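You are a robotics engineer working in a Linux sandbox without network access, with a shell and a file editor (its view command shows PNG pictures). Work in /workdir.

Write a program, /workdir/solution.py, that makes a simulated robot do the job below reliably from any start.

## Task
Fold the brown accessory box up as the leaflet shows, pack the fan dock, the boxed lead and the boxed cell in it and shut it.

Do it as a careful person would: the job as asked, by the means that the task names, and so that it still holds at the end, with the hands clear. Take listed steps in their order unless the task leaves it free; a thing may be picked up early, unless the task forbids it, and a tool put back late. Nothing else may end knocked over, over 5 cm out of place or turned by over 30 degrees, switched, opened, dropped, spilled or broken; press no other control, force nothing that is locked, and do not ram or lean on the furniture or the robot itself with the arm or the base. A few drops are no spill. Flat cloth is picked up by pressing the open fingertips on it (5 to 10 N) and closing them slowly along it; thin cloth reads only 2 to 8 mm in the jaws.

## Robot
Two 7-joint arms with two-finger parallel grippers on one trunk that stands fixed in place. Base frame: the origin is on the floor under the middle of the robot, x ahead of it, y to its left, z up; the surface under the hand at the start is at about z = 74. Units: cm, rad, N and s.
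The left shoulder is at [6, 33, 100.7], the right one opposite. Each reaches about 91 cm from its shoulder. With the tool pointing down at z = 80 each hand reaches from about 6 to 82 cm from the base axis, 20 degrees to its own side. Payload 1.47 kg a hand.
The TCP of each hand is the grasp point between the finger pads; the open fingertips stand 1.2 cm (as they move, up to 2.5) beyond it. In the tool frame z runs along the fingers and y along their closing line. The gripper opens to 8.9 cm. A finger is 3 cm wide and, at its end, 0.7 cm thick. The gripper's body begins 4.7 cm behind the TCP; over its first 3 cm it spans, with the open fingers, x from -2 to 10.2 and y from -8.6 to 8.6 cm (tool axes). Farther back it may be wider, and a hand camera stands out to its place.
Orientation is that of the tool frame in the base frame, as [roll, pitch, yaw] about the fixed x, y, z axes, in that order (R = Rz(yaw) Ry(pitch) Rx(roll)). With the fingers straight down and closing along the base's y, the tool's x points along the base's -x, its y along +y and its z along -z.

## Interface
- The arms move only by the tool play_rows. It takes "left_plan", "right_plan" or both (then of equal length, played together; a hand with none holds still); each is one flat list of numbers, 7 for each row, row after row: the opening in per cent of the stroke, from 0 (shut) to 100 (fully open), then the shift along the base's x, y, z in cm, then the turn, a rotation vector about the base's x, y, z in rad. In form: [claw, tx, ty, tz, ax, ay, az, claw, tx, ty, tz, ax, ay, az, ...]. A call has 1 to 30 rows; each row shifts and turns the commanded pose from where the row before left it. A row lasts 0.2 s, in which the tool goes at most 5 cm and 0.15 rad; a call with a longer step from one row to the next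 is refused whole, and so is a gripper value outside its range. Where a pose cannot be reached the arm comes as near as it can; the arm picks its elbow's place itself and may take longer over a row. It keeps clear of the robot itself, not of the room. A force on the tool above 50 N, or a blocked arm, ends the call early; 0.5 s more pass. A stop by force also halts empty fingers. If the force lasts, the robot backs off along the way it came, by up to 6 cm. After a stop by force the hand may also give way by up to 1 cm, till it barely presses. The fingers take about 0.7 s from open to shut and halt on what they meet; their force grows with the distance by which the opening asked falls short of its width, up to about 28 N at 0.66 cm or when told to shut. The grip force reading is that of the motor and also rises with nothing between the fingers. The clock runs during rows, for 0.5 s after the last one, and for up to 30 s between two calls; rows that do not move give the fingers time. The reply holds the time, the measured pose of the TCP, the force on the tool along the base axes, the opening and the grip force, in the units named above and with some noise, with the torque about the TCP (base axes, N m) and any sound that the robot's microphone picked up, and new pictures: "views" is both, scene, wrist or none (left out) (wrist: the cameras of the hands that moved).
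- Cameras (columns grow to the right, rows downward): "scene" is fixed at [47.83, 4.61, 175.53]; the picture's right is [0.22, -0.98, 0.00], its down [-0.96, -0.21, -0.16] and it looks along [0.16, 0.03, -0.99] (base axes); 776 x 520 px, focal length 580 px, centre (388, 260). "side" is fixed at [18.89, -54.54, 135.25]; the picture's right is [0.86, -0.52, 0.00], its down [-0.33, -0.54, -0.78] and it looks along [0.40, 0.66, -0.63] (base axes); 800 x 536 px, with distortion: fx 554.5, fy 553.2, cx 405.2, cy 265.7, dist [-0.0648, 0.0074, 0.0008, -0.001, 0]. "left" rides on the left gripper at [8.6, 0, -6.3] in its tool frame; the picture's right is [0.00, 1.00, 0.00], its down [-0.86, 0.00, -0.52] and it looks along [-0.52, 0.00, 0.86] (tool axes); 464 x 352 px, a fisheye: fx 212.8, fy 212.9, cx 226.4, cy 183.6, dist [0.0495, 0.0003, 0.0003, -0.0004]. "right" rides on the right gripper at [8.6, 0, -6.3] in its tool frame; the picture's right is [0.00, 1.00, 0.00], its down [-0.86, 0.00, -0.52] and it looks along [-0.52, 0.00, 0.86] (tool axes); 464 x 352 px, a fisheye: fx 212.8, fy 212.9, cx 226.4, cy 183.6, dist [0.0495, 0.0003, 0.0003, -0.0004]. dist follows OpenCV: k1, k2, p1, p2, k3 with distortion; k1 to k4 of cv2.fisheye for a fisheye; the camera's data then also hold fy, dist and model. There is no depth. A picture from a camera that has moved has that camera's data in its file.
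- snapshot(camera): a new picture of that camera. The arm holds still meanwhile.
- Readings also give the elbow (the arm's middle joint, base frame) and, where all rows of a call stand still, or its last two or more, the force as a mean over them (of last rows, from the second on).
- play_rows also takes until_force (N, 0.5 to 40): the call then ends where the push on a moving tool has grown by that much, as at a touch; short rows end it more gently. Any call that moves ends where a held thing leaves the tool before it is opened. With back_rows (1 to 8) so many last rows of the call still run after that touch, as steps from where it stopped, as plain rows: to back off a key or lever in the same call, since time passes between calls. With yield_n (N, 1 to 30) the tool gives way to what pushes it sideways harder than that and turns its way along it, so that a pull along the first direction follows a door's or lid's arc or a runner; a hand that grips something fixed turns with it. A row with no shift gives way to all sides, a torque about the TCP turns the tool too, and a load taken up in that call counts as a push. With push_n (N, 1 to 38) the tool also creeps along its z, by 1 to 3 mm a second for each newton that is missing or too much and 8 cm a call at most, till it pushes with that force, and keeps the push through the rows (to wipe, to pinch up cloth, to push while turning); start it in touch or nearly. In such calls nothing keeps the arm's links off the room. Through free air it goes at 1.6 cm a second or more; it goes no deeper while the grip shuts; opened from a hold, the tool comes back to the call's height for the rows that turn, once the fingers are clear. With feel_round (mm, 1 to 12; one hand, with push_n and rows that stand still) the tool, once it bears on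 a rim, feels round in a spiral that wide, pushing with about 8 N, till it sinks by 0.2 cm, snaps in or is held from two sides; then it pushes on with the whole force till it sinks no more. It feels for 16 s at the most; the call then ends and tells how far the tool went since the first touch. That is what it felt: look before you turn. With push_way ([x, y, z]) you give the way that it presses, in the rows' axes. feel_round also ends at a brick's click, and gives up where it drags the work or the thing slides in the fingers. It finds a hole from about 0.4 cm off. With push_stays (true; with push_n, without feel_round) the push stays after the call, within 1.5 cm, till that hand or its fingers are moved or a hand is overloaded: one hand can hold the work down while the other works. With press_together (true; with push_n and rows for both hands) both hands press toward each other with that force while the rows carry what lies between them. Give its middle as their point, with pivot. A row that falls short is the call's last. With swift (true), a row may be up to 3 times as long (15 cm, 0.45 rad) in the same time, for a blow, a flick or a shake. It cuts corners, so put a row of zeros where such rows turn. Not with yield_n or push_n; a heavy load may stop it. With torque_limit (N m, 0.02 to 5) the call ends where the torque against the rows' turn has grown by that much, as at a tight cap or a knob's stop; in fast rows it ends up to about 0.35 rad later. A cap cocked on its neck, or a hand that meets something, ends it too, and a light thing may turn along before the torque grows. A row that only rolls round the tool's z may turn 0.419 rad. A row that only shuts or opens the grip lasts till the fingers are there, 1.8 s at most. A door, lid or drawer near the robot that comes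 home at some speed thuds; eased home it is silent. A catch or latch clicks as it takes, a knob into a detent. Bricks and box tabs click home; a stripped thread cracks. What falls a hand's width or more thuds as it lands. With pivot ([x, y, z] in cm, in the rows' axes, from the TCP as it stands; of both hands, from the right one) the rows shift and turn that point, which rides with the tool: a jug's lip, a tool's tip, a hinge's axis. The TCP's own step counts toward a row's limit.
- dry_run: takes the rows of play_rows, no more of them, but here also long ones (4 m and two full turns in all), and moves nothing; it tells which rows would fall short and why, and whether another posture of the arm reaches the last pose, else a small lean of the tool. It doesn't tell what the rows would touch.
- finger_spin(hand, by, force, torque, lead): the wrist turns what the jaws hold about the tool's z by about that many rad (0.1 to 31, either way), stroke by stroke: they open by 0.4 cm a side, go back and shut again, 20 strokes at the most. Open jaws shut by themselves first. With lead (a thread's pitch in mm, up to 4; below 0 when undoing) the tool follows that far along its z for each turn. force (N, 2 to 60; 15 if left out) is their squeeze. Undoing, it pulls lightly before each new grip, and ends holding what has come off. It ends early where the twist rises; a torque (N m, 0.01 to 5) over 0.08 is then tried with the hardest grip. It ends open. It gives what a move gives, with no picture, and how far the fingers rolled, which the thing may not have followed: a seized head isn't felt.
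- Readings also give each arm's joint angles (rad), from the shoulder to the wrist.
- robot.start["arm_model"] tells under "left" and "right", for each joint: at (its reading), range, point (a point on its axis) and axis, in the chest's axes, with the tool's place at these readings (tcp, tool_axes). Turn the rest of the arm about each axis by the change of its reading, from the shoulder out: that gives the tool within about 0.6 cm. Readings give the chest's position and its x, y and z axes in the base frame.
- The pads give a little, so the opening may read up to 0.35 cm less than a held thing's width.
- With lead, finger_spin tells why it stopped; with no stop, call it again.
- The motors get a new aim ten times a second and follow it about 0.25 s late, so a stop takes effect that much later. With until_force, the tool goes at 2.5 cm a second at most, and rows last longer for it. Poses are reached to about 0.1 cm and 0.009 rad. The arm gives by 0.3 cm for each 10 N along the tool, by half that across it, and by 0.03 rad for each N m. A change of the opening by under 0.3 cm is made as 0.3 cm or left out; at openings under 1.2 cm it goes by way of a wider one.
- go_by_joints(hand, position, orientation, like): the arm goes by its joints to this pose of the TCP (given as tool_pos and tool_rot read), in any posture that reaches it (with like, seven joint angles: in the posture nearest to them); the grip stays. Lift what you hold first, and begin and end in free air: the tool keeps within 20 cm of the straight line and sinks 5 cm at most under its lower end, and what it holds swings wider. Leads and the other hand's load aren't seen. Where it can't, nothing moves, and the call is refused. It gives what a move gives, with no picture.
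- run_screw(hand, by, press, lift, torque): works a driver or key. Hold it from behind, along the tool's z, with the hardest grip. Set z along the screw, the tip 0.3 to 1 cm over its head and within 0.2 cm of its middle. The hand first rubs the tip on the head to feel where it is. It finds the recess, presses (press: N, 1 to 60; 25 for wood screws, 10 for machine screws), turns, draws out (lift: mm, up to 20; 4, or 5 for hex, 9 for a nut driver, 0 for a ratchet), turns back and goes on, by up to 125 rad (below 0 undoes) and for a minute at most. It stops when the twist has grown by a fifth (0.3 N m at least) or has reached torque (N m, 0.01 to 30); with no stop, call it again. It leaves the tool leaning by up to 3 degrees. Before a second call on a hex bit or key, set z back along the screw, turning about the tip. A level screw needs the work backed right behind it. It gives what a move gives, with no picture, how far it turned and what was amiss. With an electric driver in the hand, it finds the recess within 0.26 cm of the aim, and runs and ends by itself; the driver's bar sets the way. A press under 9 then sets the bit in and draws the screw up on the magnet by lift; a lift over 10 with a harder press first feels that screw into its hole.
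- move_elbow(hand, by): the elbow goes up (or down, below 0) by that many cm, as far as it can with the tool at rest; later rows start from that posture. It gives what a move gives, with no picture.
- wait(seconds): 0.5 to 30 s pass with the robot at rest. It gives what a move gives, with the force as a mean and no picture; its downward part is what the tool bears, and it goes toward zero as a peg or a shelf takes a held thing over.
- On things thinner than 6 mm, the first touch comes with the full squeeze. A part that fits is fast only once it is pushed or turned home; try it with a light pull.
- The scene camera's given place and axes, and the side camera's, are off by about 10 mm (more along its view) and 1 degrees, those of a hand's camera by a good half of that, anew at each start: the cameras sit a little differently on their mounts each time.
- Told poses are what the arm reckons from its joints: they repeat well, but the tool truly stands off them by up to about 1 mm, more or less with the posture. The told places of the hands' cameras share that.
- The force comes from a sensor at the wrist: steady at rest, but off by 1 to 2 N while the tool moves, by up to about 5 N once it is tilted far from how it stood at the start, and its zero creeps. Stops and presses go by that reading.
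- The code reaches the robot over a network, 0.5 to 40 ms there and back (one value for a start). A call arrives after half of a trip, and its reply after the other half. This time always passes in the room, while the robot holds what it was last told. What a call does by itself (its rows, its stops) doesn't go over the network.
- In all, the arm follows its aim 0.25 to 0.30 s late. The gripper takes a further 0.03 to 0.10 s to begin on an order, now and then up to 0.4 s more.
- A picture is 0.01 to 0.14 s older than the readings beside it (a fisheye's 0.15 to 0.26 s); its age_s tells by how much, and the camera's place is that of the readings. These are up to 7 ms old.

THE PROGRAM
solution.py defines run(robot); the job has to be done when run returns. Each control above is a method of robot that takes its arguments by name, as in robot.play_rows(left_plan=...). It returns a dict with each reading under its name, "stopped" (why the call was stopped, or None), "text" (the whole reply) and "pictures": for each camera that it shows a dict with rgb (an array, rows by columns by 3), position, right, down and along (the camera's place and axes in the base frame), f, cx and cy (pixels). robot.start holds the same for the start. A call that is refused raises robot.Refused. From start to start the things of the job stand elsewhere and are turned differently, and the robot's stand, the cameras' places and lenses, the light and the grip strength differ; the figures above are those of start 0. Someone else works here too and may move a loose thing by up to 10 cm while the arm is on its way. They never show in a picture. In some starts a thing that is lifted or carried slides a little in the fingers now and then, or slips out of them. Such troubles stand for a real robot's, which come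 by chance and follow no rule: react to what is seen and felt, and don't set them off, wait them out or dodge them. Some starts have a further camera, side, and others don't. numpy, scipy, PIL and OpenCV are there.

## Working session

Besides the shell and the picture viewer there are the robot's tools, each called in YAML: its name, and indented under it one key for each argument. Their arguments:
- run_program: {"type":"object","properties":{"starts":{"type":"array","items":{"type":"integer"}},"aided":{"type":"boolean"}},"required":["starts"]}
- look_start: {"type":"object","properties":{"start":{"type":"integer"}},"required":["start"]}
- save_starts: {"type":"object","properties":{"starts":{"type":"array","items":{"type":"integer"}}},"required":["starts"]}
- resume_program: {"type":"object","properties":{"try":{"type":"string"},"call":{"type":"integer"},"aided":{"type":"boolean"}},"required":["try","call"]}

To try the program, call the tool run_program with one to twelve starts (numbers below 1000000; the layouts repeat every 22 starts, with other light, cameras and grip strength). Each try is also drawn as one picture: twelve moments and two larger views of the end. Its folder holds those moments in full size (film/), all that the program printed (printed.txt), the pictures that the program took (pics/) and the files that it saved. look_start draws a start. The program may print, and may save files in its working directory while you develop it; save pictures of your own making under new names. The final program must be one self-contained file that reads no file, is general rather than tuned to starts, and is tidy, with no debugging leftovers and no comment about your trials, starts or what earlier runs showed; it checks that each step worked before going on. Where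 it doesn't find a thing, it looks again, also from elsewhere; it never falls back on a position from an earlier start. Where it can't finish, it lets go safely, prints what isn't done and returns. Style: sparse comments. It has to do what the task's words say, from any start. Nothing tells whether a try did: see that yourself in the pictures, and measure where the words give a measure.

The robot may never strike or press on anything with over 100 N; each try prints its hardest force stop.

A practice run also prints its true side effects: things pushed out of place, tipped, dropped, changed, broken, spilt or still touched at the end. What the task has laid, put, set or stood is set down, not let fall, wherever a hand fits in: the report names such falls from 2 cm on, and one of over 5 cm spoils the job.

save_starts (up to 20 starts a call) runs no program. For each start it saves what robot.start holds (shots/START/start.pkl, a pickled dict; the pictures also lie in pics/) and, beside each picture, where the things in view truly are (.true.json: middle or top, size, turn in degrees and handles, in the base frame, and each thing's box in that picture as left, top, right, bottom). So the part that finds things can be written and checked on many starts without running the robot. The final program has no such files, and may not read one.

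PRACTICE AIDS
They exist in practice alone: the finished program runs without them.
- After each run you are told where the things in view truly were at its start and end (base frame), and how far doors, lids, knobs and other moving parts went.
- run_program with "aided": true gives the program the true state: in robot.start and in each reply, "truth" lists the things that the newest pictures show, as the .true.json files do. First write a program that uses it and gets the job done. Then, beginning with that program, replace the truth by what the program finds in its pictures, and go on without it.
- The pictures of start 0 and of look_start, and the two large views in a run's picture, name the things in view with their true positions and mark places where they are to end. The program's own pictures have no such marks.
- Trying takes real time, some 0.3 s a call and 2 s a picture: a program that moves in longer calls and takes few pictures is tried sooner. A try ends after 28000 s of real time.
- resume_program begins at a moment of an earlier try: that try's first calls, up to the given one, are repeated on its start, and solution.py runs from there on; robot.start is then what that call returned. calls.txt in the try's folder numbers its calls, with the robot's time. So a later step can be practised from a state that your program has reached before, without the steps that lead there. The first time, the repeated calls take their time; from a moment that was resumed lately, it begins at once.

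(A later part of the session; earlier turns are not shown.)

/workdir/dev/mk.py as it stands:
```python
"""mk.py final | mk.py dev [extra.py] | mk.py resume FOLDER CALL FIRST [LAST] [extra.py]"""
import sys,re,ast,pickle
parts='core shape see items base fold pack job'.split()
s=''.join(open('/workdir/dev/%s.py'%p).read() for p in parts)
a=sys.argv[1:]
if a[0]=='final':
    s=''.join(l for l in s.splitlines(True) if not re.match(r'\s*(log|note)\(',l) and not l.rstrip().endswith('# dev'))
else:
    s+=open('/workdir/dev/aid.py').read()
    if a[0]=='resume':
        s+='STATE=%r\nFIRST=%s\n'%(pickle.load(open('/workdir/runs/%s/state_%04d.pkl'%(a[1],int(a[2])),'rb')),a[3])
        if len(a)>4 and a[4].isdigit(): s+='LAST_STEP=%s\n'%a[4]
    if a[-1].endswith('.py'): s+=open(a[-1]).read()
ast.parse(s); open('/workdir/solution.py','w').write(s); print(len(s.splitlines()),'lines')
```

View /workdir/tmp/m.png

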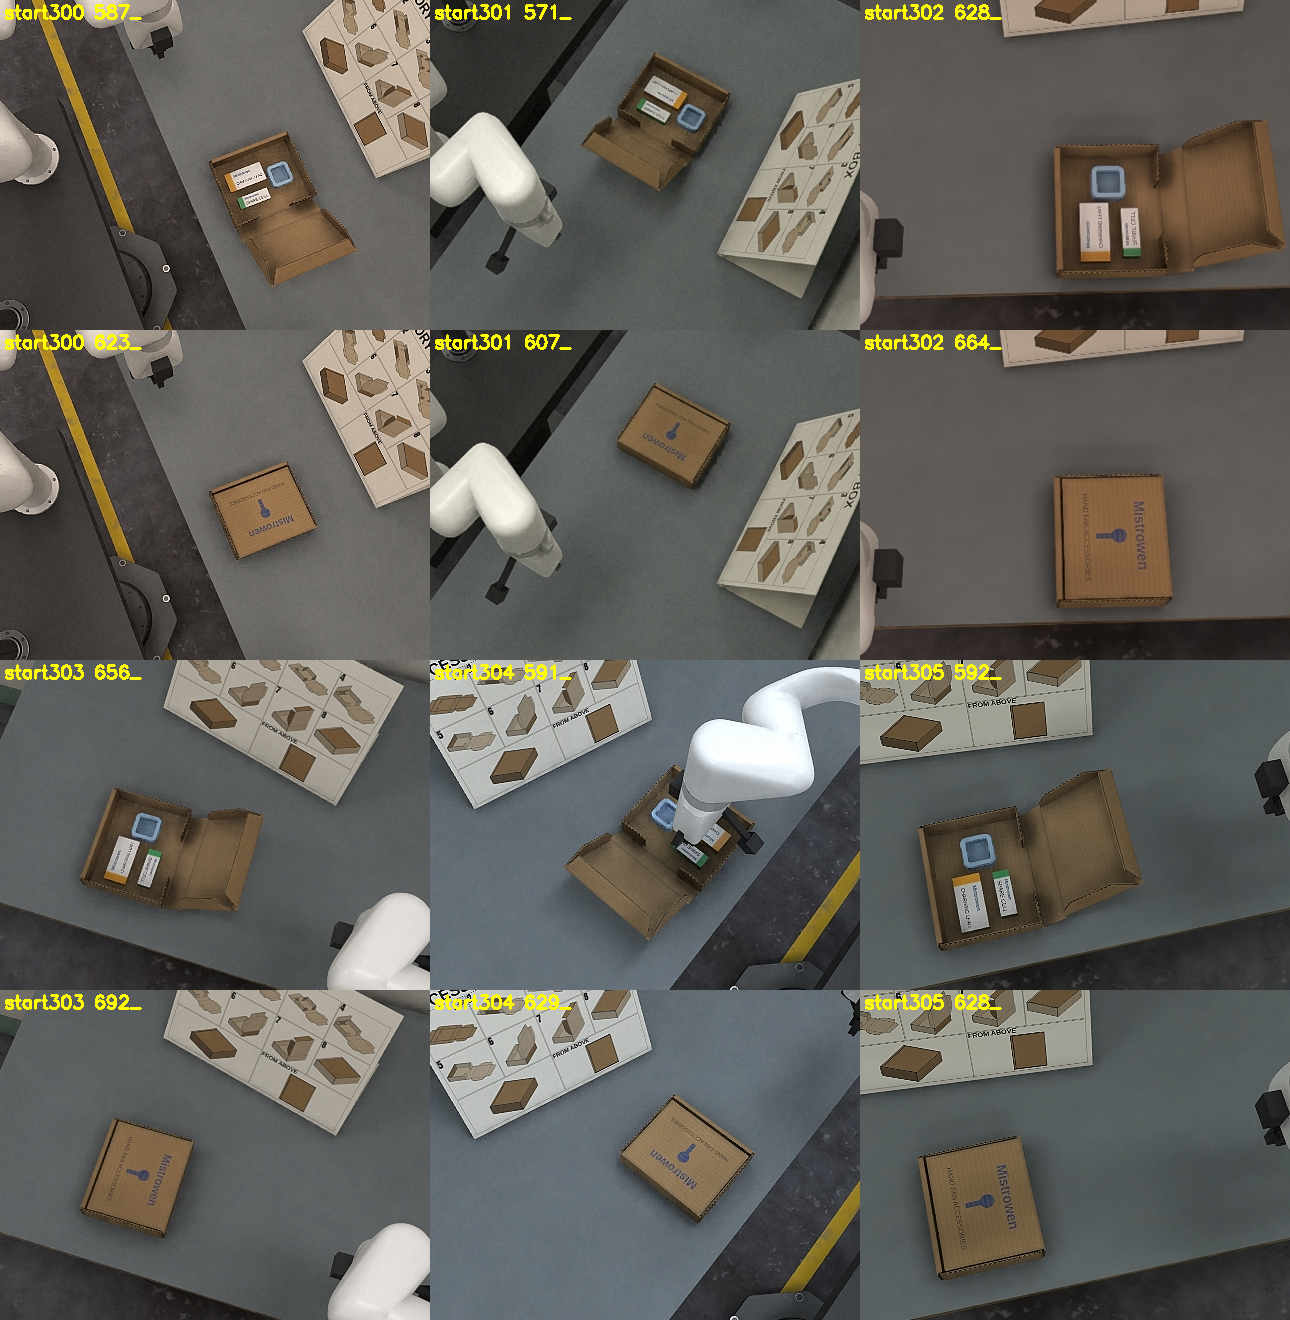

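run_program:
  starts: [306,307,308,309,310,311,312,313]

```text
start 306: the program ran to its end; ended at 959 s after 593 calls; force stops 0; side effects: none; picture: runs/091_start306/film.png
truly, at the start (base frame, cm): brown accessory box middle [67.4, 7.9, 74.1], turned 143.0 degrees; fan dock middle [71.7, 33.6, 75.0], turned -106.0 degrees; brown accessory box inside top [67.3, 7.8, 74.3], turned 143.0 degrees; boxed lead middle [54.5, 26.5, 74.9], turned -167.0 degrees; boxed cell middle [70.8, -36.9, 75.0], turned -158.0 degrees; brown accessory box right side middle [57.7, 15.2, 74.1], turned to 0.0 degrees (shut 90.0, open 0.0); brown accessory box right front ear middle [64.2, 23.8, 74.1], turned to -0.0 degrees (shut 90.0, open 0.0); brown accessory box right lid wing middle [45.8, -2.2, 74.1], turned to 0.0 degrees (shut 90.0, open 0.0); brown accessory box lid flap middle [49.0, -16.3, 74.1], turned to 0.0 degrees (shut 90.0, open 0.0); brown accessory box right back ear middle [51.3, 6.8, 74.1], turned to 0.0 degrees (shut 90.0, open 0.0); brown accessory box lid middle [54.8, -8.6, 74.1], turned to 0.0 degrees (shut 90.0, open 0.0); brown accessory box front wall middle [73.8, 16.4, 74.1], turned to -0.0 degrees (shut 90.0, open 0.0); brown accessory box back wall middle [60.9, -0.6, 74.1], turned to -0.0 degrees (shut 90.0, open 0.0); brown accessory box wall top middle [75.5, 18.6, 74.1], turned to -0.0 degrees (shut 90.0, open 0.0); brown accessory box left lid wing middle [63.5, -15.6, 74.1], turned to 0.0 degrees (shut 90.0, open 0.0); brown accessory box inner wall middle [77.1, 20.8, 74.1], turned to -0.0 degrees (shut 90.0, open 0.0)
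truly, at the end (base frame, cm): brown accessory box middle [56.0, 5.8, 74.1], turned -180.0 degrees; fan dock middle [60.6, 5.8, 75.3], turned -90.0 degrees; brown accessory box inside top [56.0, 5.7, 74.3], turned -180.0 degrees; boxed lead middle [52.6, 8.2, 75.2], turned -180.0 degrees; boxed cell middle [52.9, 2.6, 75.3], turned 180.0 degrees; brown accessory box right front ear middle [49.2, 13.6, 76.6], turned to 89.6 degrees (shut 90.0, open 0.0); brown accessory box wall top middle [55.9, 13.7, 79.1], turned to 81.3 degrees (shut 90.0, open 0.0); brown accessory box front wall middle [55.9, 14.0, 76.6], turned to 89.5 degrees (shut 90.0, open 0.0); brown accessory box inner wall middle [55.9, 13.3, 76.7], turned to 97.8 degrees (shut 90.0, open 0.0); brown accessory box lid flap middle [55.9, 12.9, 76.8], turned to 86.4 degrees (shut 90.0, open 0.0); brown accessory box left front ear middle [62.7, 13.7, 76.6], turned to 89.6 degrees (shut 90.0, open 0.0); brown accessory box right side middle [46.3, 5.8, 76.6], turned to 89.5 degrees (shut 90.0, open 0.0); brown accessory box right lid wing middle [47.0, 5.4, 77.0], turned to 96.9 degrees (shut 90.0, open 0.0); brown accessory box lid middle [56.0, 5.1, 78.9], turned to 93.4 degrees (shut 90.0, open 0.0); brown accessory box right back ear middle [49.1, -2.0, 76.6], turned to 90.1 degrees (shut 90.0, open 0.0); brown accessory box back wall middle [56.0, -2.4, 76.6], turned to 87.6 degrees (shut 90.0, open 0.0)
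truly, parts that move: brown accessory box right side turns from 90 (shut) to 0 (open) degrees: 0 at the start, 0 to 135.3 on the way, 89.5 at the end; brown accessory box right front ear turns from 90 (shut) to 0 (open) degrees: -0 at the start, -2 to 135 on the way, 89.6 at the end; brown accessory box right lid wing turns from 90 (shut) to 0 (open) degrees: 0 at the start, -1.2 to 163.1 on the way, 96.9 at the end; brown accessory box lid flap turns from 90 (shut) to 0 (open) degrees: 0 at the start, -0.1 to 140.7 on the way, 86.4 at the end; brown accessory box right back ear turns from 90 (shut) to 0 (open) degrees: 0 at the start, -2 to 155.5 on the way, 90.1 at the end; brown accessory box lid turns from 90 (shut) to 0 (open) degrees: 0 at the start, -0.5 to 93.4 on the way, 93.4 at the end; brown accessory box front wall turns from 90 (shut) to 0 (open) degrees: -0 at the start, -0 to 91.3 on the way, 89.5 at the end; brown accessory box back wall turns from 90 (shut) to 0 (open) degrees: -0 at the start, -0.2 to 90.6 on the way, 87.6 at the end
The box is folded, packed and shut.

start 307: the program ran to its end; ended at 1037 s after 649 calls; force stops 0; side effects: none; picture: runs/091_start307/film.png
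truly, at the start (base frame, cm): brown accessory box middle [56.7, 4.8, 74.1], turned -165.0 degrees; fan dock middle [74.8, 25.1, 75.0], turned 23.0 degrees; brown accessory box inside top [56.7, 4.7, 74.3], turned -165.0 degrees; boxed lead middle [45.9, 28.7, 74.9], turned 27.0 degrees; boxed cell middle [57.7, -34.4, 75.0], turned 177.0 degrees; brown accessory box inner wall middle [52.5, 20.5, 74.1], turned to -0.0 degrees (shut 90.0, open 0.0); brown accessory box wall top middle [53.2, 17.8, 74.1], turned to -0.0 degrees (shut 90.0, open 0.0); brown accessory box right back ear middle [47.7, -8.5, 74.1], turned to 0.0 degrees (shut 90.0, open 0.0); brown accessory box front wall middle [53.9, 15.1, 74.1], turned to -0.0 degrees (shut 90.0, open 0.0); brown accessory box right lid wing middle [51.3, -18.3, 74.1], turned to 0.0 degrees (shut 90.0, open 0.0); brown accessory box right side middle [44.9, 1.8, 74.1], turned to 0.0 degrees (shut 90.0, open 0.0); brown accessory box right front ear middle [42.2, 12.1, 74.1], turned to -0.0 degrees (shut 90.0, open 0.0); brown accessory box left front ear middle [65.6, 18.3, 74.1], turned to -0.0 degrees (shut 90.0, open 0.0); brown accessory box back wall middle [59.4, -5.4, 74.1], turned to -0.0 degrees (shut 90.0, open 0.0); brown accessory box lid middle [61.9, -15.2, 74.1], turned to 0.0 degrees (shut 90.0, open 0.0); brown accessory box left side middle [68.4, 7.9, 74.1], turned to 0.0 degrees (shut 90.0, open 0.0)
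truly, at the end (base frame, cm): brown accessory box middle [53.7, 5.8, 74.1], turned -180.0 degrees; fan dock middle [58.5, 5.8, 75.3], turned 0.0 degrees; brown accessory box inside top [53.7, 5.6, 74.3], turned -180.0 degrees; boxed lead middle [50.4, 8.1, 75.2], turned 0.0 degrees; boxed cell middle [50.4, 2.8, 75.3], turned 0.0 degrees; brown accessory box wall top middle [53.6, 13.7, 79.1], turned to 81.2 degrees (shut 90.0, open 0.0); brown accessory box front wall middle [53.6, 14.0, 76.6], turned to 89.5 degrees (shut 90.0, open 0.0); brown accessory box inner wall middle [53.6, 13.3, 76.7], turned to 97.9 degrees (shut 90.0, open 0.0); brown accessory box lid flap middle [53.6, 12.8, 76.8], turned to 86.6 degrees (shut 90.0, open 0.0); brown accessory box right side middle [44.0, 5.7, 76.6], turned to 89.5 degrees (shut 90.0, open 0.0); brown accessory box right lid wing middle [44.7, 5.3, 77.1], turned to 98.1 degrees (shut 90.0, open 0.0); brown accessory box lid middle [53.7, 5.1, 78.9], turned to 93.2 degrees (shut 90.0, open 0.0); brown accessory box back wall middle [53.7, -2.4, 76.6], turned to 87.6 degrees (shut 90.0, open 0.0); brown accessory box left lid wing middle [62.6, 5.5, 77.1], turned to 97.3 degrees (shut 90.0, open 0.0); brown accessory box left side middle [63.3, 5.9, 76.6], turned to 89.5 degrees (shut 90.0, open 0.0); brown accessory box left back ear middle [60.7, -1.9, 76.6], turned to 90.1 degrees (shut 90.0, open 0.0)
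truly, parts that move: brown accessory box inner wall turns from 90 (shut) to 0 (open) degrees: -0 at the start, -1.4 to 109 on the way, 97.9 at the end; brown accessory box wall top turns from 90 (shut) to 0 (open) degrees: -0 at the start, -0 to 124.7 on the way, 81.2 at the end; brown accessory box right back ear turns from 90 (shut) to 0 (open) degrees: 0 at the start, -1.9 to 156.3 on the way, 90 at the end; brown accessory box front wall turns from 90 (shut) to 0 (open) degrees: -0 at the start, -0 to 91 on the way, 89.5 at the end; brown accessory box right lid wing turns from 90 (shut) to 0 (open) degrees: 0 at the start, 0 to 165.1 on the way, 98.1 at the end; brown accessory box right side turns from 90 (shut) to 0 (open) degrees: 0 at the start, 0 to 135.3 on the way, 89.5 at the end; brown accessory box right front ear turns from 90 (shut) to 0 (open) degrees: -0 at the start, -1.9 to 133.6 on the way, 89.6 at the end; brown accessory box left front ear turns from 90 (shut) to 0 (open) degrees: -0 at the start, -2.5 to 135.1 on the way, 89.6 at the end
The box is folded, packed and shut.

start 308: the program ran to its end; ended at 986 s after 624 calls; force stops 0; side effects: none; picture: runs/091_start308/film.png
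truly, at the start (base frame, cm): brown accessory box middle [61.3, 2.9, 74.1], turned 160.0 degrees; fan dock middle [53.6, 26.0, 75.0], turned 75.0 degrees; brown accessory box inside top [61.3, 2.7, 74.3], turned 160.0 degrees; boxed lead middle [52.9, 37.5, 74.9], turned 53.0 degrees; boxed cell middle [82.5, -5.2, 75.0], turned -88.0 degrees; brown accessory box right front ear middle [53.7, 17.1, 74.1], turned to -0.0 degrees (shut 90.0, open 0.0); brown accessory box right side middle [50.0, 7.1, 74.1], turned to 0.0 degrees (shut 90.0, open 0.0); brown accessory box inner wall middle [66.9, 18.0, 74.1], turned to -0.0 degrees (shut 90.0, open 0.0); brown accessory box wall top middle [66.0, 15.5, 74.1], turned to -0.0 degrees (shut 90.0, open 0.0); brown accessory box right lid wing middle [43.7, -13.0, 74.1], turned to 0.0 degrees (shut 90.0, open 0.0); brown accessory box front wall middle [65.0, 12.8, 74.1], turned to -0.0 degrees (shut 90.0, open 0.0); brown accessory box lid middle [54.2, -16.6, 74.1], turned to 0.0 degrees (shut 90.0, open 0.0); brown accessory box right back ear middle [46.3, -2.9, 74.1], turned to 0.0 degrees (shut 90.0, open 0.0); brown accessory box lid flap middle [50.8, -25.6, 74.1], turned to 0.0 degrees (shut 90.0, open 0.0); brown accessory box back wall middle [57.7, -7.1, 74.1], turned to -0.0 degrees (shut 90.0, open 0.0); brown accessory box left lid wing middle [64.4, -20.7, 74.1], turned to 0.0 degrees (shut 90.0, open 0.0)
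truly, at the end (base frame, cm): brown accessory box middle [53.3, 5.9, 74.1], turned 179.0 degrees; fan dock middle [58.1, 5.5, 75.3], turned 89.0 degrees; brown accessory box inside top [53.3, 5.7, 74.3], turned 179.0 degrees; boxed lead middle [49.9, 8.3, 75.2], turned -1.0 degrees; boxed cell middle [49.9, 2.9, 75.3], turned 179.0 degrees; brown accessory box right front ear middle [46.7, 13.8, 76.6], turned to 89.6 degrees (shut 90.0, open 0.0); brown accessory box wall top middle [53.4, 13.7, 79.1], turned to 81.7 degrees (shut 90.0, open 0.0); brown accessory box front wall middle [53.4, 14.0, 76.6], turned to 89.5 degrees (shut 90.0, open 0.0); brown accessory box inner wall middle [53.4, 13.3, 76.7], turned to 97.4 degrees (shut 90.0, open 0.0); brown accessory box lid flap middle [53.4, 12.9, 77.0], turned to 87.0 degrees (shut 90.0, open 0.0); brown accessory box left front ear middle [60.1, 13.6, 76.6], turned to 89.6 degrees (shut 90.0, open 0.0); brown accessory box right side middle [43.6, 6.0, 76.6], turned to 89.5 degrees (shut 90.0, open 0.0); brown accessory box right lid wing middle [44.3, 5.6, 77.1], turned to 96.5 degrees (shut 90.0, open 0.0); brown accessory box lid middle [53.3, 5.2, 79.0], turned to 92.7 degrees (shut 90.0, open 0.0); brown accessory box right back ear middle [46.3, -1.9, 76.6], turned to 90.0 degrees (shut 90.0, open 0.0); brown accessory box back wall middle [53.2, -2.4, 76.6], turned to 87.5 degrees (shut 90.0, open 0.0)
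truly, parts that move: brown accessory box right front ear turns from 90 (shut) to 0 (open) degrees: -0 at the start, -7.1 to 133.3 on the way, 89.6 at the end; brown accessory box right side turns from 90 (shut) to 0 (open) degrees: 0 at the start, 0 to 138 on the way, 89.5 at the end; brown accessory box inner wall turns from 90 (shut) to 0 (open) degrees: -0 at the start, -1.6 to 104.7 on the way, 97.4 at the end; brown accessory box wall top turns from 90 (shut) to 0 (open) degrees: -0 at the start, -0 to 125.5 on the way, 81.7 at the end; brown accessory box right lid wing turns from 90 (shut) to 0 (open) degrees: 0 at the start, -0.1 to 162.5 on the way, 96.5 at the end; brown accessory box front wall turns from 90 (shut) to 0 (open) degrees: -0 at the start, -0 to 90.9 on the way, 89.5 at the end; brown accessory box lid turns from 90 (shut) to 0 (open) degrees: 0 at the start, -0.4 to 92.7 on the way, 92.7 at the end; brown accessory box right back ear turns from 90 (shut) to 0 (open) degrees: 0 at the start, -7 to 156.7 on the way, 90 at the end
The box is folded, packed and shut.

start 309: the program ran to its end; ended at 998 s after 618 calls; force stops 0; side effects: none; picture: runs/091_start309/film.png
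truly, at the start (base frame, cm): brown accessory box middle [60.5, -5.6, 74.1], turned -158.0 degrees; fan dock middle [46.0, 15.4, 75.0], turned -124.0 degrees; brown accessory box inside top [60.5, -5.7, 74.3], turned -158.0 degrees; boxed lead middle [61.3, 26.1, 74.9], turned 45.0 degrees; boxed cell middle [53.5, -57.9, 75.0], turned -13.0 degrees; brown accessory box inner wall middle [54.3, 9.3, 74.1], turned to -0.0 degrees (shut 90.0, open 0.0); brown accessory box wall top middle [55.4, 6.8, 74.1], turned to -0.0 degrees (shut 90.0, open 0.0); brown accessory box right front ear middle [45.2, -0.3, 74.1], turned to -0.0 degrees (shut 90.0, open 0.0); brown accessory box front wall middle [56.4, 4.2, 74.1], turned to -0.0 degrees (shut 90.0, open 0.0); brown accessory box right back ear middle [53.3, -20.0, 74.1], turned to 0.0 degrees (shut 90.0, open 0.0); brown accessory box right side middle [49.3, -10.2, 74.1], turned to 0.0 degrees (shut 90.0, open 0.0); brown accessory box right lid wing middle [58.2, -29.3, 74.1], turned to 0.0 degrees (shut 90.0, open 0.0); brown accessory box left front ear middle [67.6, 9.0, 74.1], turned to -0.0 degrees (shut 90.0, open 0.0); brown accessory box back wall middle [64.5, -15.4, 74.1], turned to -0.0 degrees (shut 90.0, open 0.0); brown accessory box lid middle [68.4, -24.8, 74.1], turned to 0.0 degrees (shut 90.0, open 0.0); brown accessory box left side middle [71.7, -1.0, 74.1], turned to 0.0 degrees (shut 90.0, open 0.0)
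truly, at the end (base frame, cm): brown accessory box middle [54.3, 5.8, 74.1], turned 180.0 degrees; fan dock middle [59.0, 5.7, 75.3], turned -90.0 degrees; brown accessory box inside top [54.3, 5.7, 74.3], turned 180.0 degrees; boxed lead middle [51.0, 8.1, 75.2], turned -1.0 degrees; boxed cell middle [51.1, 2.5, 75.3], turned 180.0 degrees; brown accessory box right front ear middle [47.6, 13.7, 76.6], turned to 89.6 degrees (shut 90.0, open 0.0); brown accessory box wall top middle [54.3, 13.7, 79.1], turned to 81.8 degrees (shut 90.0, open 0.0); brown accessory box front wall middle [54.3, 14.0, 76.6], turned to 89.5 degrees (shut 90.0, open 0.0); brown accessory box inner wall middle [54.3, 13.3, 76.7], turned to 97.3 degrees (shut 90.0, open 0.0); brown accessory box lid flap middle [54.3, 12.9, 77.1], turned to 87.5 degrees (shut 90.0, open 0.0); brown accessory box left front ear middle [61.1, 13.7, 76.6], turned to 89.6 degrees (shut 90.0, open 0.0); brown accessory box right side middle [44.6, 5.9, 76.6], turned to 89.5 degrees (shut 90.0, open 0.0); brown accessory box right lid wing middle [45.4, 5.5, 77.2], turned to 97.8 degrees (shut 90.0, open 0.0); brown accessory box lid middle [54.3, 5.1, 79.1], turned to 92.1 degrees (shut 90.0, open 0.0); brown accessory box right back ear middle [47.4, -1.9, 76.6], turned to 90.2 degrees (shut 90.0, open 0.0); brown accessory box back wall middle [54.3, -2.4, 76.6], turned to 87.5 degrees (shut 90.0, open 0.0)
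truly, parts that move: brown accessory box inner wall turns from 90 (shut) to 0 (open) degrees: -0 at the start, -3 to 105 on the way, 97.3 at the end; brown accessory box wall top turns from 90 (shut) to 0 (open) degrees: -0 at the start, -0 to 128.6 on the way, 81.8 at the end; brown accessory box right front ear turns from 90 (shut) to 0 (open) degrees: -0 at the start, -2.4 to 135.9 on the way, 89.6 at the end; brown accessory box front wall turns from 90 (shut) to 0 (open) degrees: -0 at the start, -0 to 90.9 on the way, 89.5 at the end; brown accessory box right back ear turns from 90 (shut) to 0 (open) degrees: 0 at the start, -2.4 to 155.8 on the way, 90.2 at the end; brown accessory box right side turns from 90 (shut) to 0 (open) degrees: 0 at the start, 0 to 135.6 on the way, 89.5 at the end; brown accessory box right lid wing turns from 90 (shut) to 0 (open) degrees: 0 at the start, 0 to 164.7 on the way, 97.8 at the end; brown accessory box left front ear turns from 90 (shut) to 0 (open) degrees: -0 at the start, -3.3 to 135.5 on the way, 89.6 at the end
The box is folded, packed and shut.

start 310: the program ran to its end; ended at 979 s after 621 calls; force stops 0; side effects: none; picture: runs/091_start310/film.png
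truly, at the start (base frame, cm): brown accessory box middle [57.3, 18.5, 74.1], turned 177.0 degrees; fan dock middle [77.6, 35.4, 75.0], turned 60.0 degrees; brown accessory box inside top [57.3, 18.3, 74.3], turned 177.0 degrees; boxed lead middle [45.1, 39.1, 74.9], turned -141.0 degrees; boxed cell middle [48.6, -23.4, 75.0], turned 56.0 degrees; brown accessory box right lid wing middle [45.3, -2.0, 74.1], turned to 0.0 degrees (shut 90.0, open 0.0); brown accessory box right back ear middle [44.8, 8.5, 74.1], turned to 0.0 degrees (shut 90.0, open 0.0); brown accessory box right front ear middle [45.7, 29.8, 74.1], turned to -0.0 degrees (shut 90.0, open 0.0); brown accessory box lid middle [56.4, -2.2, 74.1], turned to 0.0 degrees (shut 90.0, open 0.0); brown accessory box lid flap middle [56.0, -11.8, 74.1], turned to 0.0 degrees (shut 90.0, open 0.0); brown accessory box inner wall middle [58.1, 34.7, 74.1], turned to -0.0 degrees (shut 90.0, open 0.0); brown accessory box wall top middle [57.9, 31.9, 74.1], turned to -0.0 degrees (shut 90.0, open 0.0); brown accessory box back wall middle [56.9, 7.9, 74.1], turned to -0.0 degrees (shut 90.0, open 0.0); brown accessory box front wall middle [57.8, 29.1, 74.1], turned to -0.0 degrees (shut 90.0, open 0.0); brown accessory box right side middle [45.2, 19.1, 74.1], turned to 0.0 degrees (shut 90.0, open 0.0); brown accessory box left lid wing middle [67.5, -3.0, 74.1], turned to 0.0 degrees (shut 90.0, open 0.0)
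truly, at the end (base frame, cm): brown accessory box middle [54.0, 6.0, 74.1], turned -180.0 degrees; fan dock middle [58.9, 6.1, 75.3], turned 90.0 degrees; brown accessory box inside top [54.0, 5.8, 74.3], turned -180.0 degrees; boxed lead middle [50.8, 8.5, 75.2], turned 180.0 degrees; brown accessory box right front ear middle [47.3, 13.8, 76.6], turned to 89.6 degrees (shut 90.0, open 0.0); brown accessory box wall top middle [54.0, 13.9, 79.1], turned to 81.5 degrees (shut 90.0, open 0.0); brown accessory box front wall middle [54.0, 14.2, 76.6], turned to 89.5 degrees (shut 90.0, open 0.0); brown accessory box inner wall middle [54.0, 13.5, 76.7], turned to 97.5 degrees (shut 90.0, open 0.0); brown accessory box lid flap middle [54.0, 13.0, 76.9], turned to 86.8 degrees (shut 90.0, open 0.0); brown accessory box left front ear middle [60.8, 13.9, 76.6], turned to 89.6 degrees (shut 90.0, open 0.0); brown accessory box right side middle [44.4, 6.0, 76.6], turned to 89.5 degrees (shut 90.0, open 0.0); brown accessory box right lid wing middle [45.1, 5.6, 77.1], turned to 97.7 degrees (shut 90.0, open 0.0); brown accessory box lid middle [54.0, 5.3, 79.0], turned to 93.0 degrees (shut 90.0, open 0.0); brown accessory box right back ear middle [47.1, -1.8, 76.6], turned to 89.8 degrees (shut 90.0, open 0.0); brown accessory box back wall middle [54.1, -2.3, 76.6], turned to 87.5 degrees (shut 90.0, open 0.0); brown accessory box left lid wing middle [63.0, 5.6, 77.1], turned to 97.6 degrees (shut 90.0, open 0.0)
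truly, parts that move: brown accessory box right lid wing turns from 90 (shut) to 0 (open) degrees: 0 at the start, 0 to 164.6 on the way, 97.7 at the end; brown accessory box right back ear turns from 90 (shut) to 0 (open) degrees: 0 at the start, -3 to 156.2 on the way, 89.8 at the end; brown accessory box right front ear turns from 90 (shut) to 0 (open) degrees: -0 at the start, -3 to 133.7 on the way, 89.6 at the end; brown accessory box lid turns from 90 (shut) to 0 (open) degrees: 0 at the start, -0.6 to 93 on the way, 93 at the end; brown accessory box lid flap turns from 90 (shut) to 0 (open) degrees: 0 at the start, -0.1 to 141.7 on the way, 86.8 at the end; brown accessory box inner wall turns from 90 (shut) to 0 (open) degrees: -0 at the start, -2.1 to 109.7 on the way, 97.5 at the end; brown accessory box wall top turns from 90 (shut) to 0 (open) degrees: -0 at the start, -0 to 126.5 on the way, 81.5 at the end; brown accessory box back wall turns from 90 (shut) to 0 (open) degrees: -0 at the start, -0.2 to 90.6 on the way, 87.5 at the end
The box is folded, packed and shut.

start 311: the program ran to its end; ended at 964 s after 632 calls; force stops 0; side effects: none; picture: runs/091_start311/film.png
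truly, at the start (base frame, cm): brown accessory box middle [51.0, 7.8, 74.1], turned -148.0 degrees; fan dock middle [39.2, 32.8, 75.0], turned -18.0 degrees; brown accessory box inside top [51.1, 7.7, 74.3], turned -148.0 degrees; boxed lead middle [67.4, 31.2, 74.9], turned 84.0 degrees; boxed cell middle [59.9, -30.1, 75.0], turned -54.0 degrees; brown accessory box right back ear middle [46.3, -7.5, 74.1], turned to 0.0 degrees (shut 90.0, open 0.0); brown accessory box right side middle [40.7, 1.5, 74.1], turned to 0.0 degrees (shut 90.0, open 0.0); brown accessory box right lid wing middle [52.6, -15.9, 74.1], turned to 0.0 degrees (shut 90.0, open 0.0); brown accessory box back wall middle [56.6, -1.2, 74.1], turned to -0.0 degrees (shut 90.0, open 0.0); brown accessory box lid middle [61.9, -9.8, 74.1], turned to 0.0 degrees (shut 90.0, open 0.0); brown accessory box right front ear middle [35.1, 10.6, 74.1], turned to -0.0 degrees (shut 90.0, open 0.0); brown accessory box inner wall middle [42.5, 21.6, 74.1], turned to -0.0 degrees (shut 90.0, open 0.0); brown accessory box wall top middle [44.0, 19.3, 74.1], turned to -0.0 degrees (shut 90.0, open 0.0); brown accessory box front wall middle [45.4, 16.9, 74.1], turned to -0.0 degrees (shut 90.0, open 0.0); brown accessory box lid flap middle [67.0, -18.0, 74.1], turned to 0.0 degrees (shut 90.0, open 0.0); brown accessory box left back ear middle [66.9, 5.2, 74.1], turned to 0.0 degrees (shut 90.0, open 0.0)
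truly, at the end (base frame, cm): brown accessory box middle [49.1, 5.8, 74.1], turned -180.0 degrees; fan dock middle [53.9, 5.8, 75.3], turned 0.0 degrees; boxed lead middle [45.8, 8.0, 75.2], turned 0.0 degrees; boxed cell middle [45.8, 2.6, 75.3], turned 1.0 degrees; brown accessory box wall top middle [49.0, 13.6, 79.1], turned to 85.0 degrees (shut 90.0, open 0.0); brown accessory box front wall middle [49.0, 14.0, 76.6], turned to 89.4 degrees (shut 90.0, open 0.0); brown accessory box inner wall middle [49.0, 13.3, 76.7], turned to 94.2 degrees (shut 90.0, open 0.0); brown accessory box lid flap middle [49.0, 12.8, 77.0], turned to 86.9 degrees (shut 90.0, open 0.0); brown accessory box lid middle [49.1, 5.1, 79.0], turned to 92.7 degrees (shut 90.0, open 0.0); brown accessory box right lid wing middle [40.1, 5.3, 77.1], turned to 98.2 degrees (shut 90.0, open 0.0); brown accessory box right side middle [39.4, 5.7, 76.6], turned to 89.5 degrees (shut 90.0, open 0.0); brown accessory box right back ear middle [42.2, -2.1, 76.6], turned to 89.6 degrees (shut 90.0, open 0.0); brown accessory box back wall middle [49.1, -2.5, 76.6], turned to 87.5 degrees (shut 90.0, open 0.0); brown accessory box left side middle [58.7, 5.9, 76.6], turned to 89.5 degrees (shut 90.0, open 0.0)
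truly, parts that move: brown accessory box right back ear turns from 90 (shut) to 0 (open) degrees: 0 at the start, -3 to 156.5 on the way, 89.6 at the end; brown accessory box right side turns from 90 (shut) to 0 (open) degrees: 0 at the start, 0 to 136 on the way, 89.5 at the end; brown accessory box right lid wing turns from 90 (shut) to 0 (open) degrees: 0 at the start, 0 to 165.3 on the way, 98.2 at the end; brown accessory box back wall turns from 90 (shut) to 0 (open) degrees: -0 at the start, -0.2 to 90.6 on the way, 87.5 at the end; brown accessory box lid turns from 90 (shut) to 0 (open) degrees: 0 at the start, -0.6 to 92.7 on the way, 92.7 at the end; brown accessory box right front ear turns from 90 (shut) to 0 (open) degrees: -0 at the start, -3 to 134.5 on the way, 89.6 at the end; brown accessory box inner wall turns from 90 (shut) to 0 (open) degrees: -0 at the start, -3.5 to 104.5 on the way, 94.2 at the end; brown accessory box wall top turns from 90 (shut) to 0 (open) degrees: -0 at the start, -0 to 127.3 on the way, 85 at the end
The box is folded, packed and shut.

start 312: the program ran to its end; ended at 967 s after 596 calls; force stops 0; side effects: none; picture: runs/091_start312/film.png
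truly, at the start (base frame, cm): brown accessory box middle [59.5, 2.6, 74.1], turned -165.0 degrees; fan dock middle [51.1, 37.3, 75.0], turned 60.0 degrees; brown accessory box inside top [59.5, 2.5, 74.3], turned -165.0 degrees; boxed lead middle [68.2, 32.4, 74.9], turned -85.0 degrees; boxed cell middle [60.2, -41.0, 75.0], turned 83.0 degrees; brown accessory box right front ear middle [45.0, 9.8, 74.1], turned to -0.0 degrees (shut 90.0, open 0.0); brown accessory box inner wall middle [55.2, 18.2, 74.1], turned to -0.0 degrees (shut 90.0, open 0.0); brown accessory box wall top middle [55.9, 15.6, 74.1], turned to -0.0 degrees (shut 90.0, open 0.0); brown accessory box right side middle [47.8, -0.6, 74.1], turned to 0.0 degrees (shut 90.0, open 0.0); brown accessory box right back ear middle [50.6, -10.8, 74.1], turned to 0.0 degrees (shut 90.0, open 0.0); brown accessory box front wall middle [56.7, 12.9, 74.1], turned to -0.0 degrees (shut 90.0, open 0.0); brown accessory box right lid wing middle [54.4, -20.6, 74.1], turned to 0.0 degrees (shut 90.0, open 0.0); brown accessory box back wall middle [62.3, -7.6, 74.1], turned to -0.0 degrees (shut 90.0, open 0.0); brown accessory box left front ear middle [68.3, 16.2, 74.1], turned to -0.0 degrees (shut 90.0, open 0.0); brown accessory box lid middle [65.0, -17.3, 74.1], turned to 0.0 degrees (shut 90.0, open 0.0); brown accessory box left side middle [71.2, 5.9, 74.1], turned to 0.0 degrees (shut 90.0, open 0.0)
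truly, at the end (base frame, cm): brown accessory box middle [54.5, 5.9, 74.1], turned -179.0 degrees; fan dock middle [59.4, 6.0, 75.3], turned 1.0 degrees; boxed lead middle [51.4, 8.4, 75.2], turned 1.0 degrees; boxed cell middle [51.3, 2.7, 75.3], turned 1.0 degrees; brown accessory box wall top middle [54.4, 13.8, 79.1], turned to 81.1 degrees (shut 90.0, open 0.0); brown accessory box front wall middle [54.4, 14.1, 76.6], turned to 89.5 degrees (shut 90.0, open 0.0); brown accessory box inner wall middle [54.4, 13.4, 76.7], turned to 98.0 degrees (shut 90.0, open 0.0); brown accessory box lid flap middle [54.4, 12.9, 77.0], turned to 87.0 degrees (shut 90.0, open 0.0); brown accessory box left front ear middle [61.2, 13.8, 76.6], turned to 89.6 degrees (shut 90.0, open 0.0); brown accessory box right side middle [44.8, 5.8, 76.6], turned to 89.5 degrees (shut 90.0, open 0.0); brown accessory box right lid wing middle [45.6, 5.4, 77.1], turned to 97.2 degrees (shut 90.0, open 0.0); brown accessory box lid middle [54.5, 5.2, 79.0], turned to 92.7 degrees (shut 90.0, open 0.0); brown accessory box back wall middle [54.6, -2.4, 76.6], turned to 87.5 degrees (shut 90.0, open 0.0); brown accessory box left lid wing middle [63.5, 5.6, 77.1], turned to 97.9 degrees (shut 90.0, open 0.0); brown accessory box left side middle [64.2, 6.0, 76.6], turned to 89.5 degrees (shut 90.0, open 0.0)
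truly, parts that move: brown accessory box right front ear turns from 90 (shut) to 0 (open) degrees: -0 at the start, -3.1 to 135.2 on the way, 89.6 at the end; brown accessory box inner wall turns from 90 (shut) to 0 (open) degrees: -0 at the start, -2.5 to 106.9 on the way, 98 at the end; brown accessory box wall top turns from 90 (shut) to 0 (open) degrees: -0 at the start, -0 to 129.7 on the way, 81.1 at the end; brown accessory box right side turns from 90 (shut) to 0 (open) degrees: 0 at the start, 0 to 136 on the way, 89.5 at the end; brown accessory box right back ear turns from 90 (shut) to 0 (open) degrees: 0 at the start, -3.1 to 157.3 on the way, 90 at the end; brown accessory box front wall turns from 90 (shut) to 0 (open) degrees: -0 at the start, -0 to 90.5 on the way, 89.5 at the end; brown accessory box right lid wing turns from 90 (shut) to 0 (open) degrees: 0 at the start, 0 to 163.7 on the way, 97.2 at the end; brown accessory box back wall turns from 90 (shut) to 0 (open) degrees: -0 at the start, -0.2 to 90.6 on the way, 87.5 at the end
The box is folded, packed and shut.

start 313: the program ran to its end; ended at 1172 s after 791 calls; force stops 2, the hardest at 52 N; side effects: none; picture: runs/091_start313/film.png
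truly, at the start (base frame, cm): brown accessory box middle [59.8, -8.0, 74.1], turned -152.0 degrees; fan dock middle [72.7, 14.6, 75.0], turned 23.0 degrees; brown accessory box inside top [59.9, -8.2, 74.3], turned -152.0 degrees; boxed lead middle [61.1, 20.4, 74.9], turned 114.0 degrees; boxed cell middle [51.5, -32.1, 75.0], turned -154.0 degrees; brown accessory box right side middle [49.1, -13.7, 74.1], turned to 0.0 degrees (shut 90.0, open 0.0); brown accessory box inner wall middle [52.3, 6.2, 74.1], turned to -0.0 degrees (shut 90.0, open 0.0); brown accessory box right back ear middle [54.1, -23.0, 74.1], turned to 0.0 degrees (shut 90.0, open 0.0); brown accessory box wall top middle [53.6, 3.8, 74.1], turned to -0.0 degrees (shut 90.0, open 0.0); brown accessory box right front ear middle [44.1, -4.2, 74.1], turned to -0.0 degrees (shut 90.0, open 0.0); brown accessory box front wall middle [54.9, 1.4, 74.1], turned to -0.0 degrees (shut 90.0, open 0.0); brown accessory box right lid wing middle [59.8, -31.8, 74.1], turned to 0.0 degrees (shut 90.0, open 0.0); brown accessory box back wall middle [64.8, -17.4, 74.1], turned to -0.0 degrees (shut 90.0, open 0.0); brown accessory box left front ear middle [65.5, 7.1, 74.1], turned to -0.0 degrees (shut 90.0, open 0.0); brown accessory box lid middle [69.5, -26.4, 74.1], turned to 0.0 degrees (shut 90.0, open 0.0)
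truly, at the end (base frame, cm): brown accessory box middle [54.9, 6.2, 74.1], turned -178.0 degrees; fan dock middle [72.7, 25.9, 75.0], turned 23.0 degrees; brown accessory box inside top [54.9, 6.0, 74.3], turned -178.0 degrees; boxed lead middle [69.0, 36.1, 74.9], turned 113.0 degrees; boxed cell middle [51.0, -41.9, 75.0], turned -155.0 degrees; brown accessory box lid flap middle [55.8, -23.7, 78.8], turned to 0.8 degrees (shut 90.0, open 0.0); brown accessory box inner wall middle [54.6, 16.5, 79.7], turned to 32.5 degrees (shut 90.0, open 0.0); brown accessory box wall top middle [54.5, 18.1, 77.5], turned to 59.1 degrees (shut 90.0, open 0.0); brown accessory box right lid wing middle [44.4, -15.0, 76.6], turned to 0.9 degrees (shut 90.0, open 0.0); brown accessory box right front ear middle [47.3, 14.5, 77.0], turned to 74.8 degrees (shut 90.0, open 0.0); brown accessory box front wall middle [54.6, 16.2, 75.7], turned to 38.3 degrees (shut 90.0, open 0.0); brown accessory box lid middle [55.5, -14.3, 76.5], turned to 7.6 degrees (shut 90.0, open 0.0); brown accessory box left front ear middle [61.9, 14.7, 77.1], turned to 79.2 degrees (shut 90.0, open 0.0); brown accessory box right side middle [44.8, 5.8, 76.6], turned to 80.7 degrees (shut 90.0, open 0.0); brown accessory box left lid wing middle [66.6, -14.3, 76.6], turned to 0.7 degrees (shut 90.0, open 0.0); brown accessory box right back ear middle [47.8, -1.9, 77.0], turned to 89.8 degrees (shut 90.0, open 0.0)
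truly, parts that move: brown accessory box right side turns from 90 (shut) to 0 (open) degrees: 0 at the start, 0 to 135.8 on the way, 80.7 at the end; brown accessory box inner wall turns from 90 (shut) to 0 (open) degrees: -0 at the start, -5.1 to 79.6 on the way, 32.5 at the end; brown accessory box right back ear turns from 90 (shut) to 0 (open) degrees: 0 at the start, -2.7 to 155.8 on the way, 89.8 at the end; brown accessory box wall top turns from 90 (shut) to 0 (open) degrees: -0 at the start, -0 to 124.7 on the way, 59.1 at the end; brown accessory box right front ear turns from 90 (shut) to 0 (open) degrees: -0 at the start, -2.7 to 132.2 on the way, 74.8 at the end; brown accessory box front wall turns from 90 (shut) to 0 (open) degrees: -0 at the start, -0.3 to 92.8 on the way, 38.3 at the end; brown accessory box right lid wing turns from 90 (shut) to 0 (open) degrees: 0 at the start, 0 to 1.4 on the way, 0.9 at the end; brown accessory box back wall turns from 90 (shut) to 0 (open) degrees: -0 at the start, -0 to 27.2 on the way, 6 at the end
Could not roll the front wall over and lock it: the left hand did not get to its place
Could not roll the front wall over and lock it: the inner wall's tabs are not in their slots
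Could not roll the front wall over and lock it: the inner wall's tabs are not in their slots
Could not roll the front wall over and lock it: the inner wall's tabs are not in their slots
Not done: roll the front wall over and lock it; crease the lid's wings and flap; raise the back wall and the lid; pack the fan dock; pack the boxed lead; pack the boxed cell; shut the box
```

```bash
cd /workdir; cat runs/091_start313/printed.txt; grep -n -i -E "stop|force|refus" runs/091_start313/calls.txt | head; ls runs/091_start313/film; awk '$4!="snapshot"' runs/091_start313/calls.txt | awk '$1>=255 && $1<=440 {printf "%s:%s:%s ", $1,$2,substr($4,1,2)}'
```

```text
Could not roll the front wall over and lock it: the left hand did not get to its place
Could not roll the front wall over and lock it: the inner wall's tabs are not in their slots
Could not roll the front wall over and lock it: the inner wall's tabs are not in their slots
Could not roll the front wall over and lock it: the inner wall's tabs are not in their slots
Not done: roll the front wall over and lock it; crease the lid's wings and flap; raise the back wall and the lid; pack the fan dock; pack the boxed lead; pack the boxed cell; shut the box
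00_0s.png
01_136s.png
02_269s.png
03_393s.png
04_616s.png
05_743s.png
06_823s.png
07_886s.png
08_990s.png
09_1091s.png
10_1121s.png
11_1172s.png
256:391.5:go 257:392.5:wa 261:396.7:pl 262:402.3:pl 263:405.8:wa 264:407.6:pl 265:408.8:pl 266:409.8:wa 270:411.1:wa 274:412.3:pl 275:413.7:pl 276:416.5:go 277:417.5:wa 281:419.9:pl 282:421.4:pl 283:423.4:pl 284:424.4:pl 285:425.8:pl 286:426.5:pl 287:433.1:pl 288:434.7:pl 289:440.2:wa 290:443.8:pl 291:444.9:pl 292:445.8:go 293:446.9:wa 297:449.1:pl 298:451.4:pl 299:455.2:pl 300:460.8:pl 301:466.3:wa 302:468.1:pl 303:469.8:pl 304:470.8:pl 305:471.6:pl 306:472.7:go 307:473.7:wa 311:477.3:pl 312:480.7:pl 313:483.2:pl 314:485.2:pl 315:487.7:pl 316:489.2:pl 317:490.4:pl 318:492.4:wa 319:494.5:wa 320:496.5:wa 321:498.2:pl 322:500.2:wa 323:502.2:wa 324:504.3:wa 325:506.2:pl 326:507.9:pl 327:508.9:pl 328:510.5:pl 329:511.4:pl 330:513.0:pl 331:514.5:pl 332:515.5:pl 333:516.6:pl 334:519.3:pl 335:520.8:pl 336:522.5:pl 337:523.7:pl 338:525.4:pl 339:527.1:pl 340:528.8:pl 341:530.0:pl 342:532.3:pl 343:533.3:pl 344:534.5:pl 345:535.6:pl 346:537.3:pl 347:539.0:pl 348:540.2:pl 349:541.4:pl 350:543.7:pl 351:544.8:pl 352:546.5:pl 353:547.9:pl 354:549.6:pl 355:551.3:pl 356:552.4:pl 357:553.6:pl 358:556.0:pl 359:557.0:pl 360:558.7:pl 361:559.9:pl 362:561.6:pl 363:563.3:pl 364:564.5:pl 365:565.6:pl 366:568.0:pl 367:568.9:pl 368:570.6:pl 369:572.0:pl 370:573.9:pl 371:575.6:pl 372:577.3:pl 373:578.4:pl 374:580.1:pl 375:581.5:pl 376:582.6:pl 377:583.9:go 378:584.9:wa 382:588.7:pl 383:592.0:pl 384:594.6:pl 385:596.6:pl 386:598.5:pl 387:599.9:pl 388:601.1:pl 389:602.9:pl 390:603.9:pl 391:605.2:pl 392:607.7:pl 393:608.6:pl 394:609.6:pl 395:610.6:pl 396:611.5:pl 397:612.5:pl 398:613.5:pl 399:614.6:pl 400:616.2:pl 401:617.4:pl 402:618.9:pl 403:619.9:pl 404:621.3:go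 405:622.7:pl 406:624.1:go 407:626.2:pl 408:628.5:go 409:629.5:wa 413:631.7:pl 414:636.1:go 415:637.1:pl 416:638.4:pl 417:639.4:wa 419:640.5:pl 420:643.4:pl 421:644.6:pl 422:646.3:pl 423:648.9:pl 424:651.6:pl 425:652.7:pl 426:654.2:pl 427:655.3:wa 429:657.0:go 430:658.6:pl 431:659.5:pl 432:665.0:go 433:666.1:wa 437:667.7:pl 438:669.9:pl 439:671.1:pl 440:673.7:pl 
```

View /workdir/runs/091_start313/film.png

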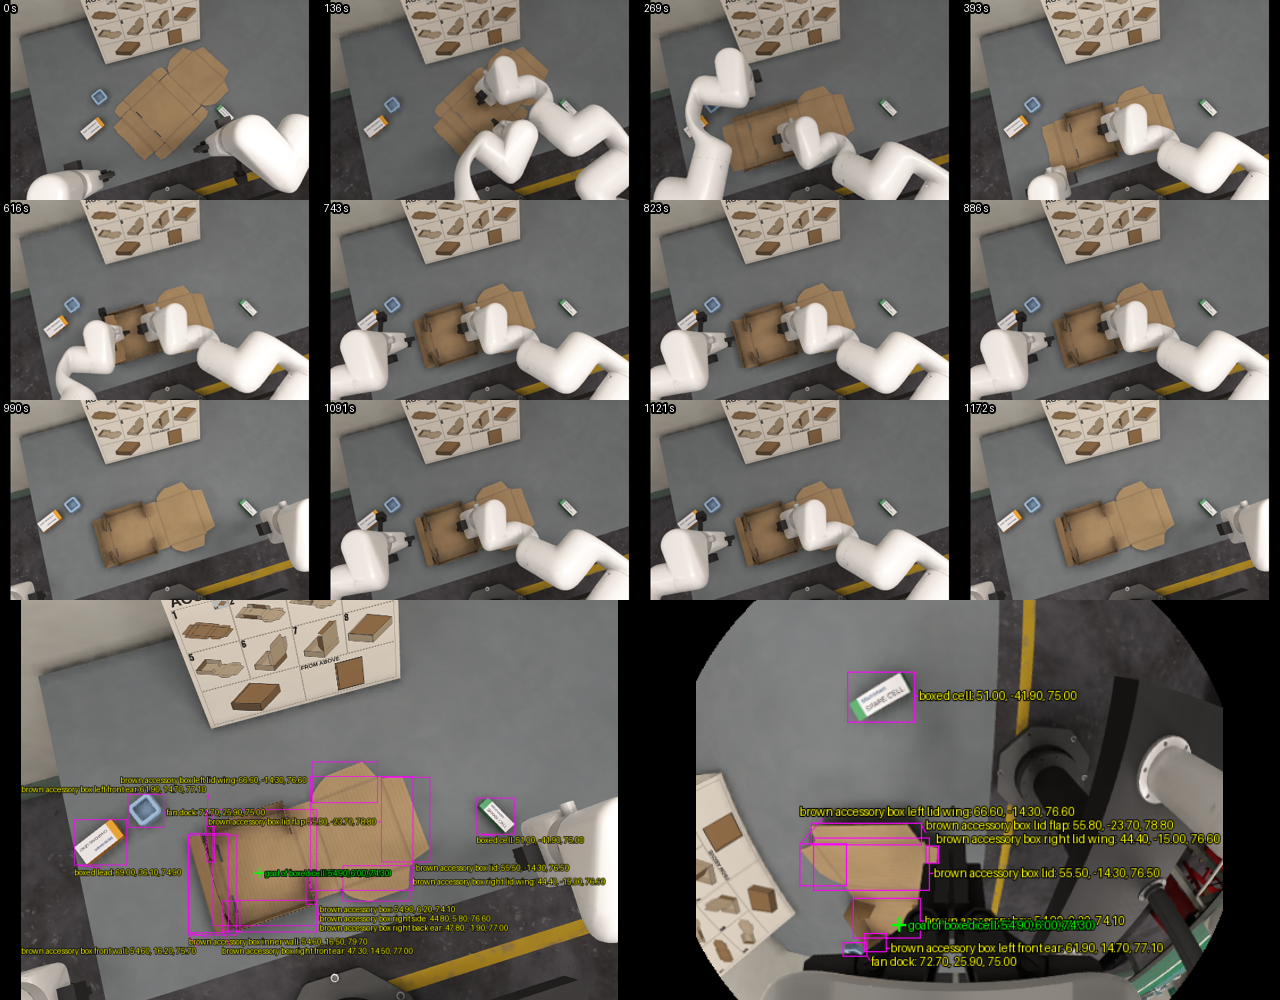

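```bash
cd /workdir; echo "LAST_STEP=6" > tmp/x5.py; python3 dev/mk.py dev tmp/x5.py
```

```text
1747 lines
```

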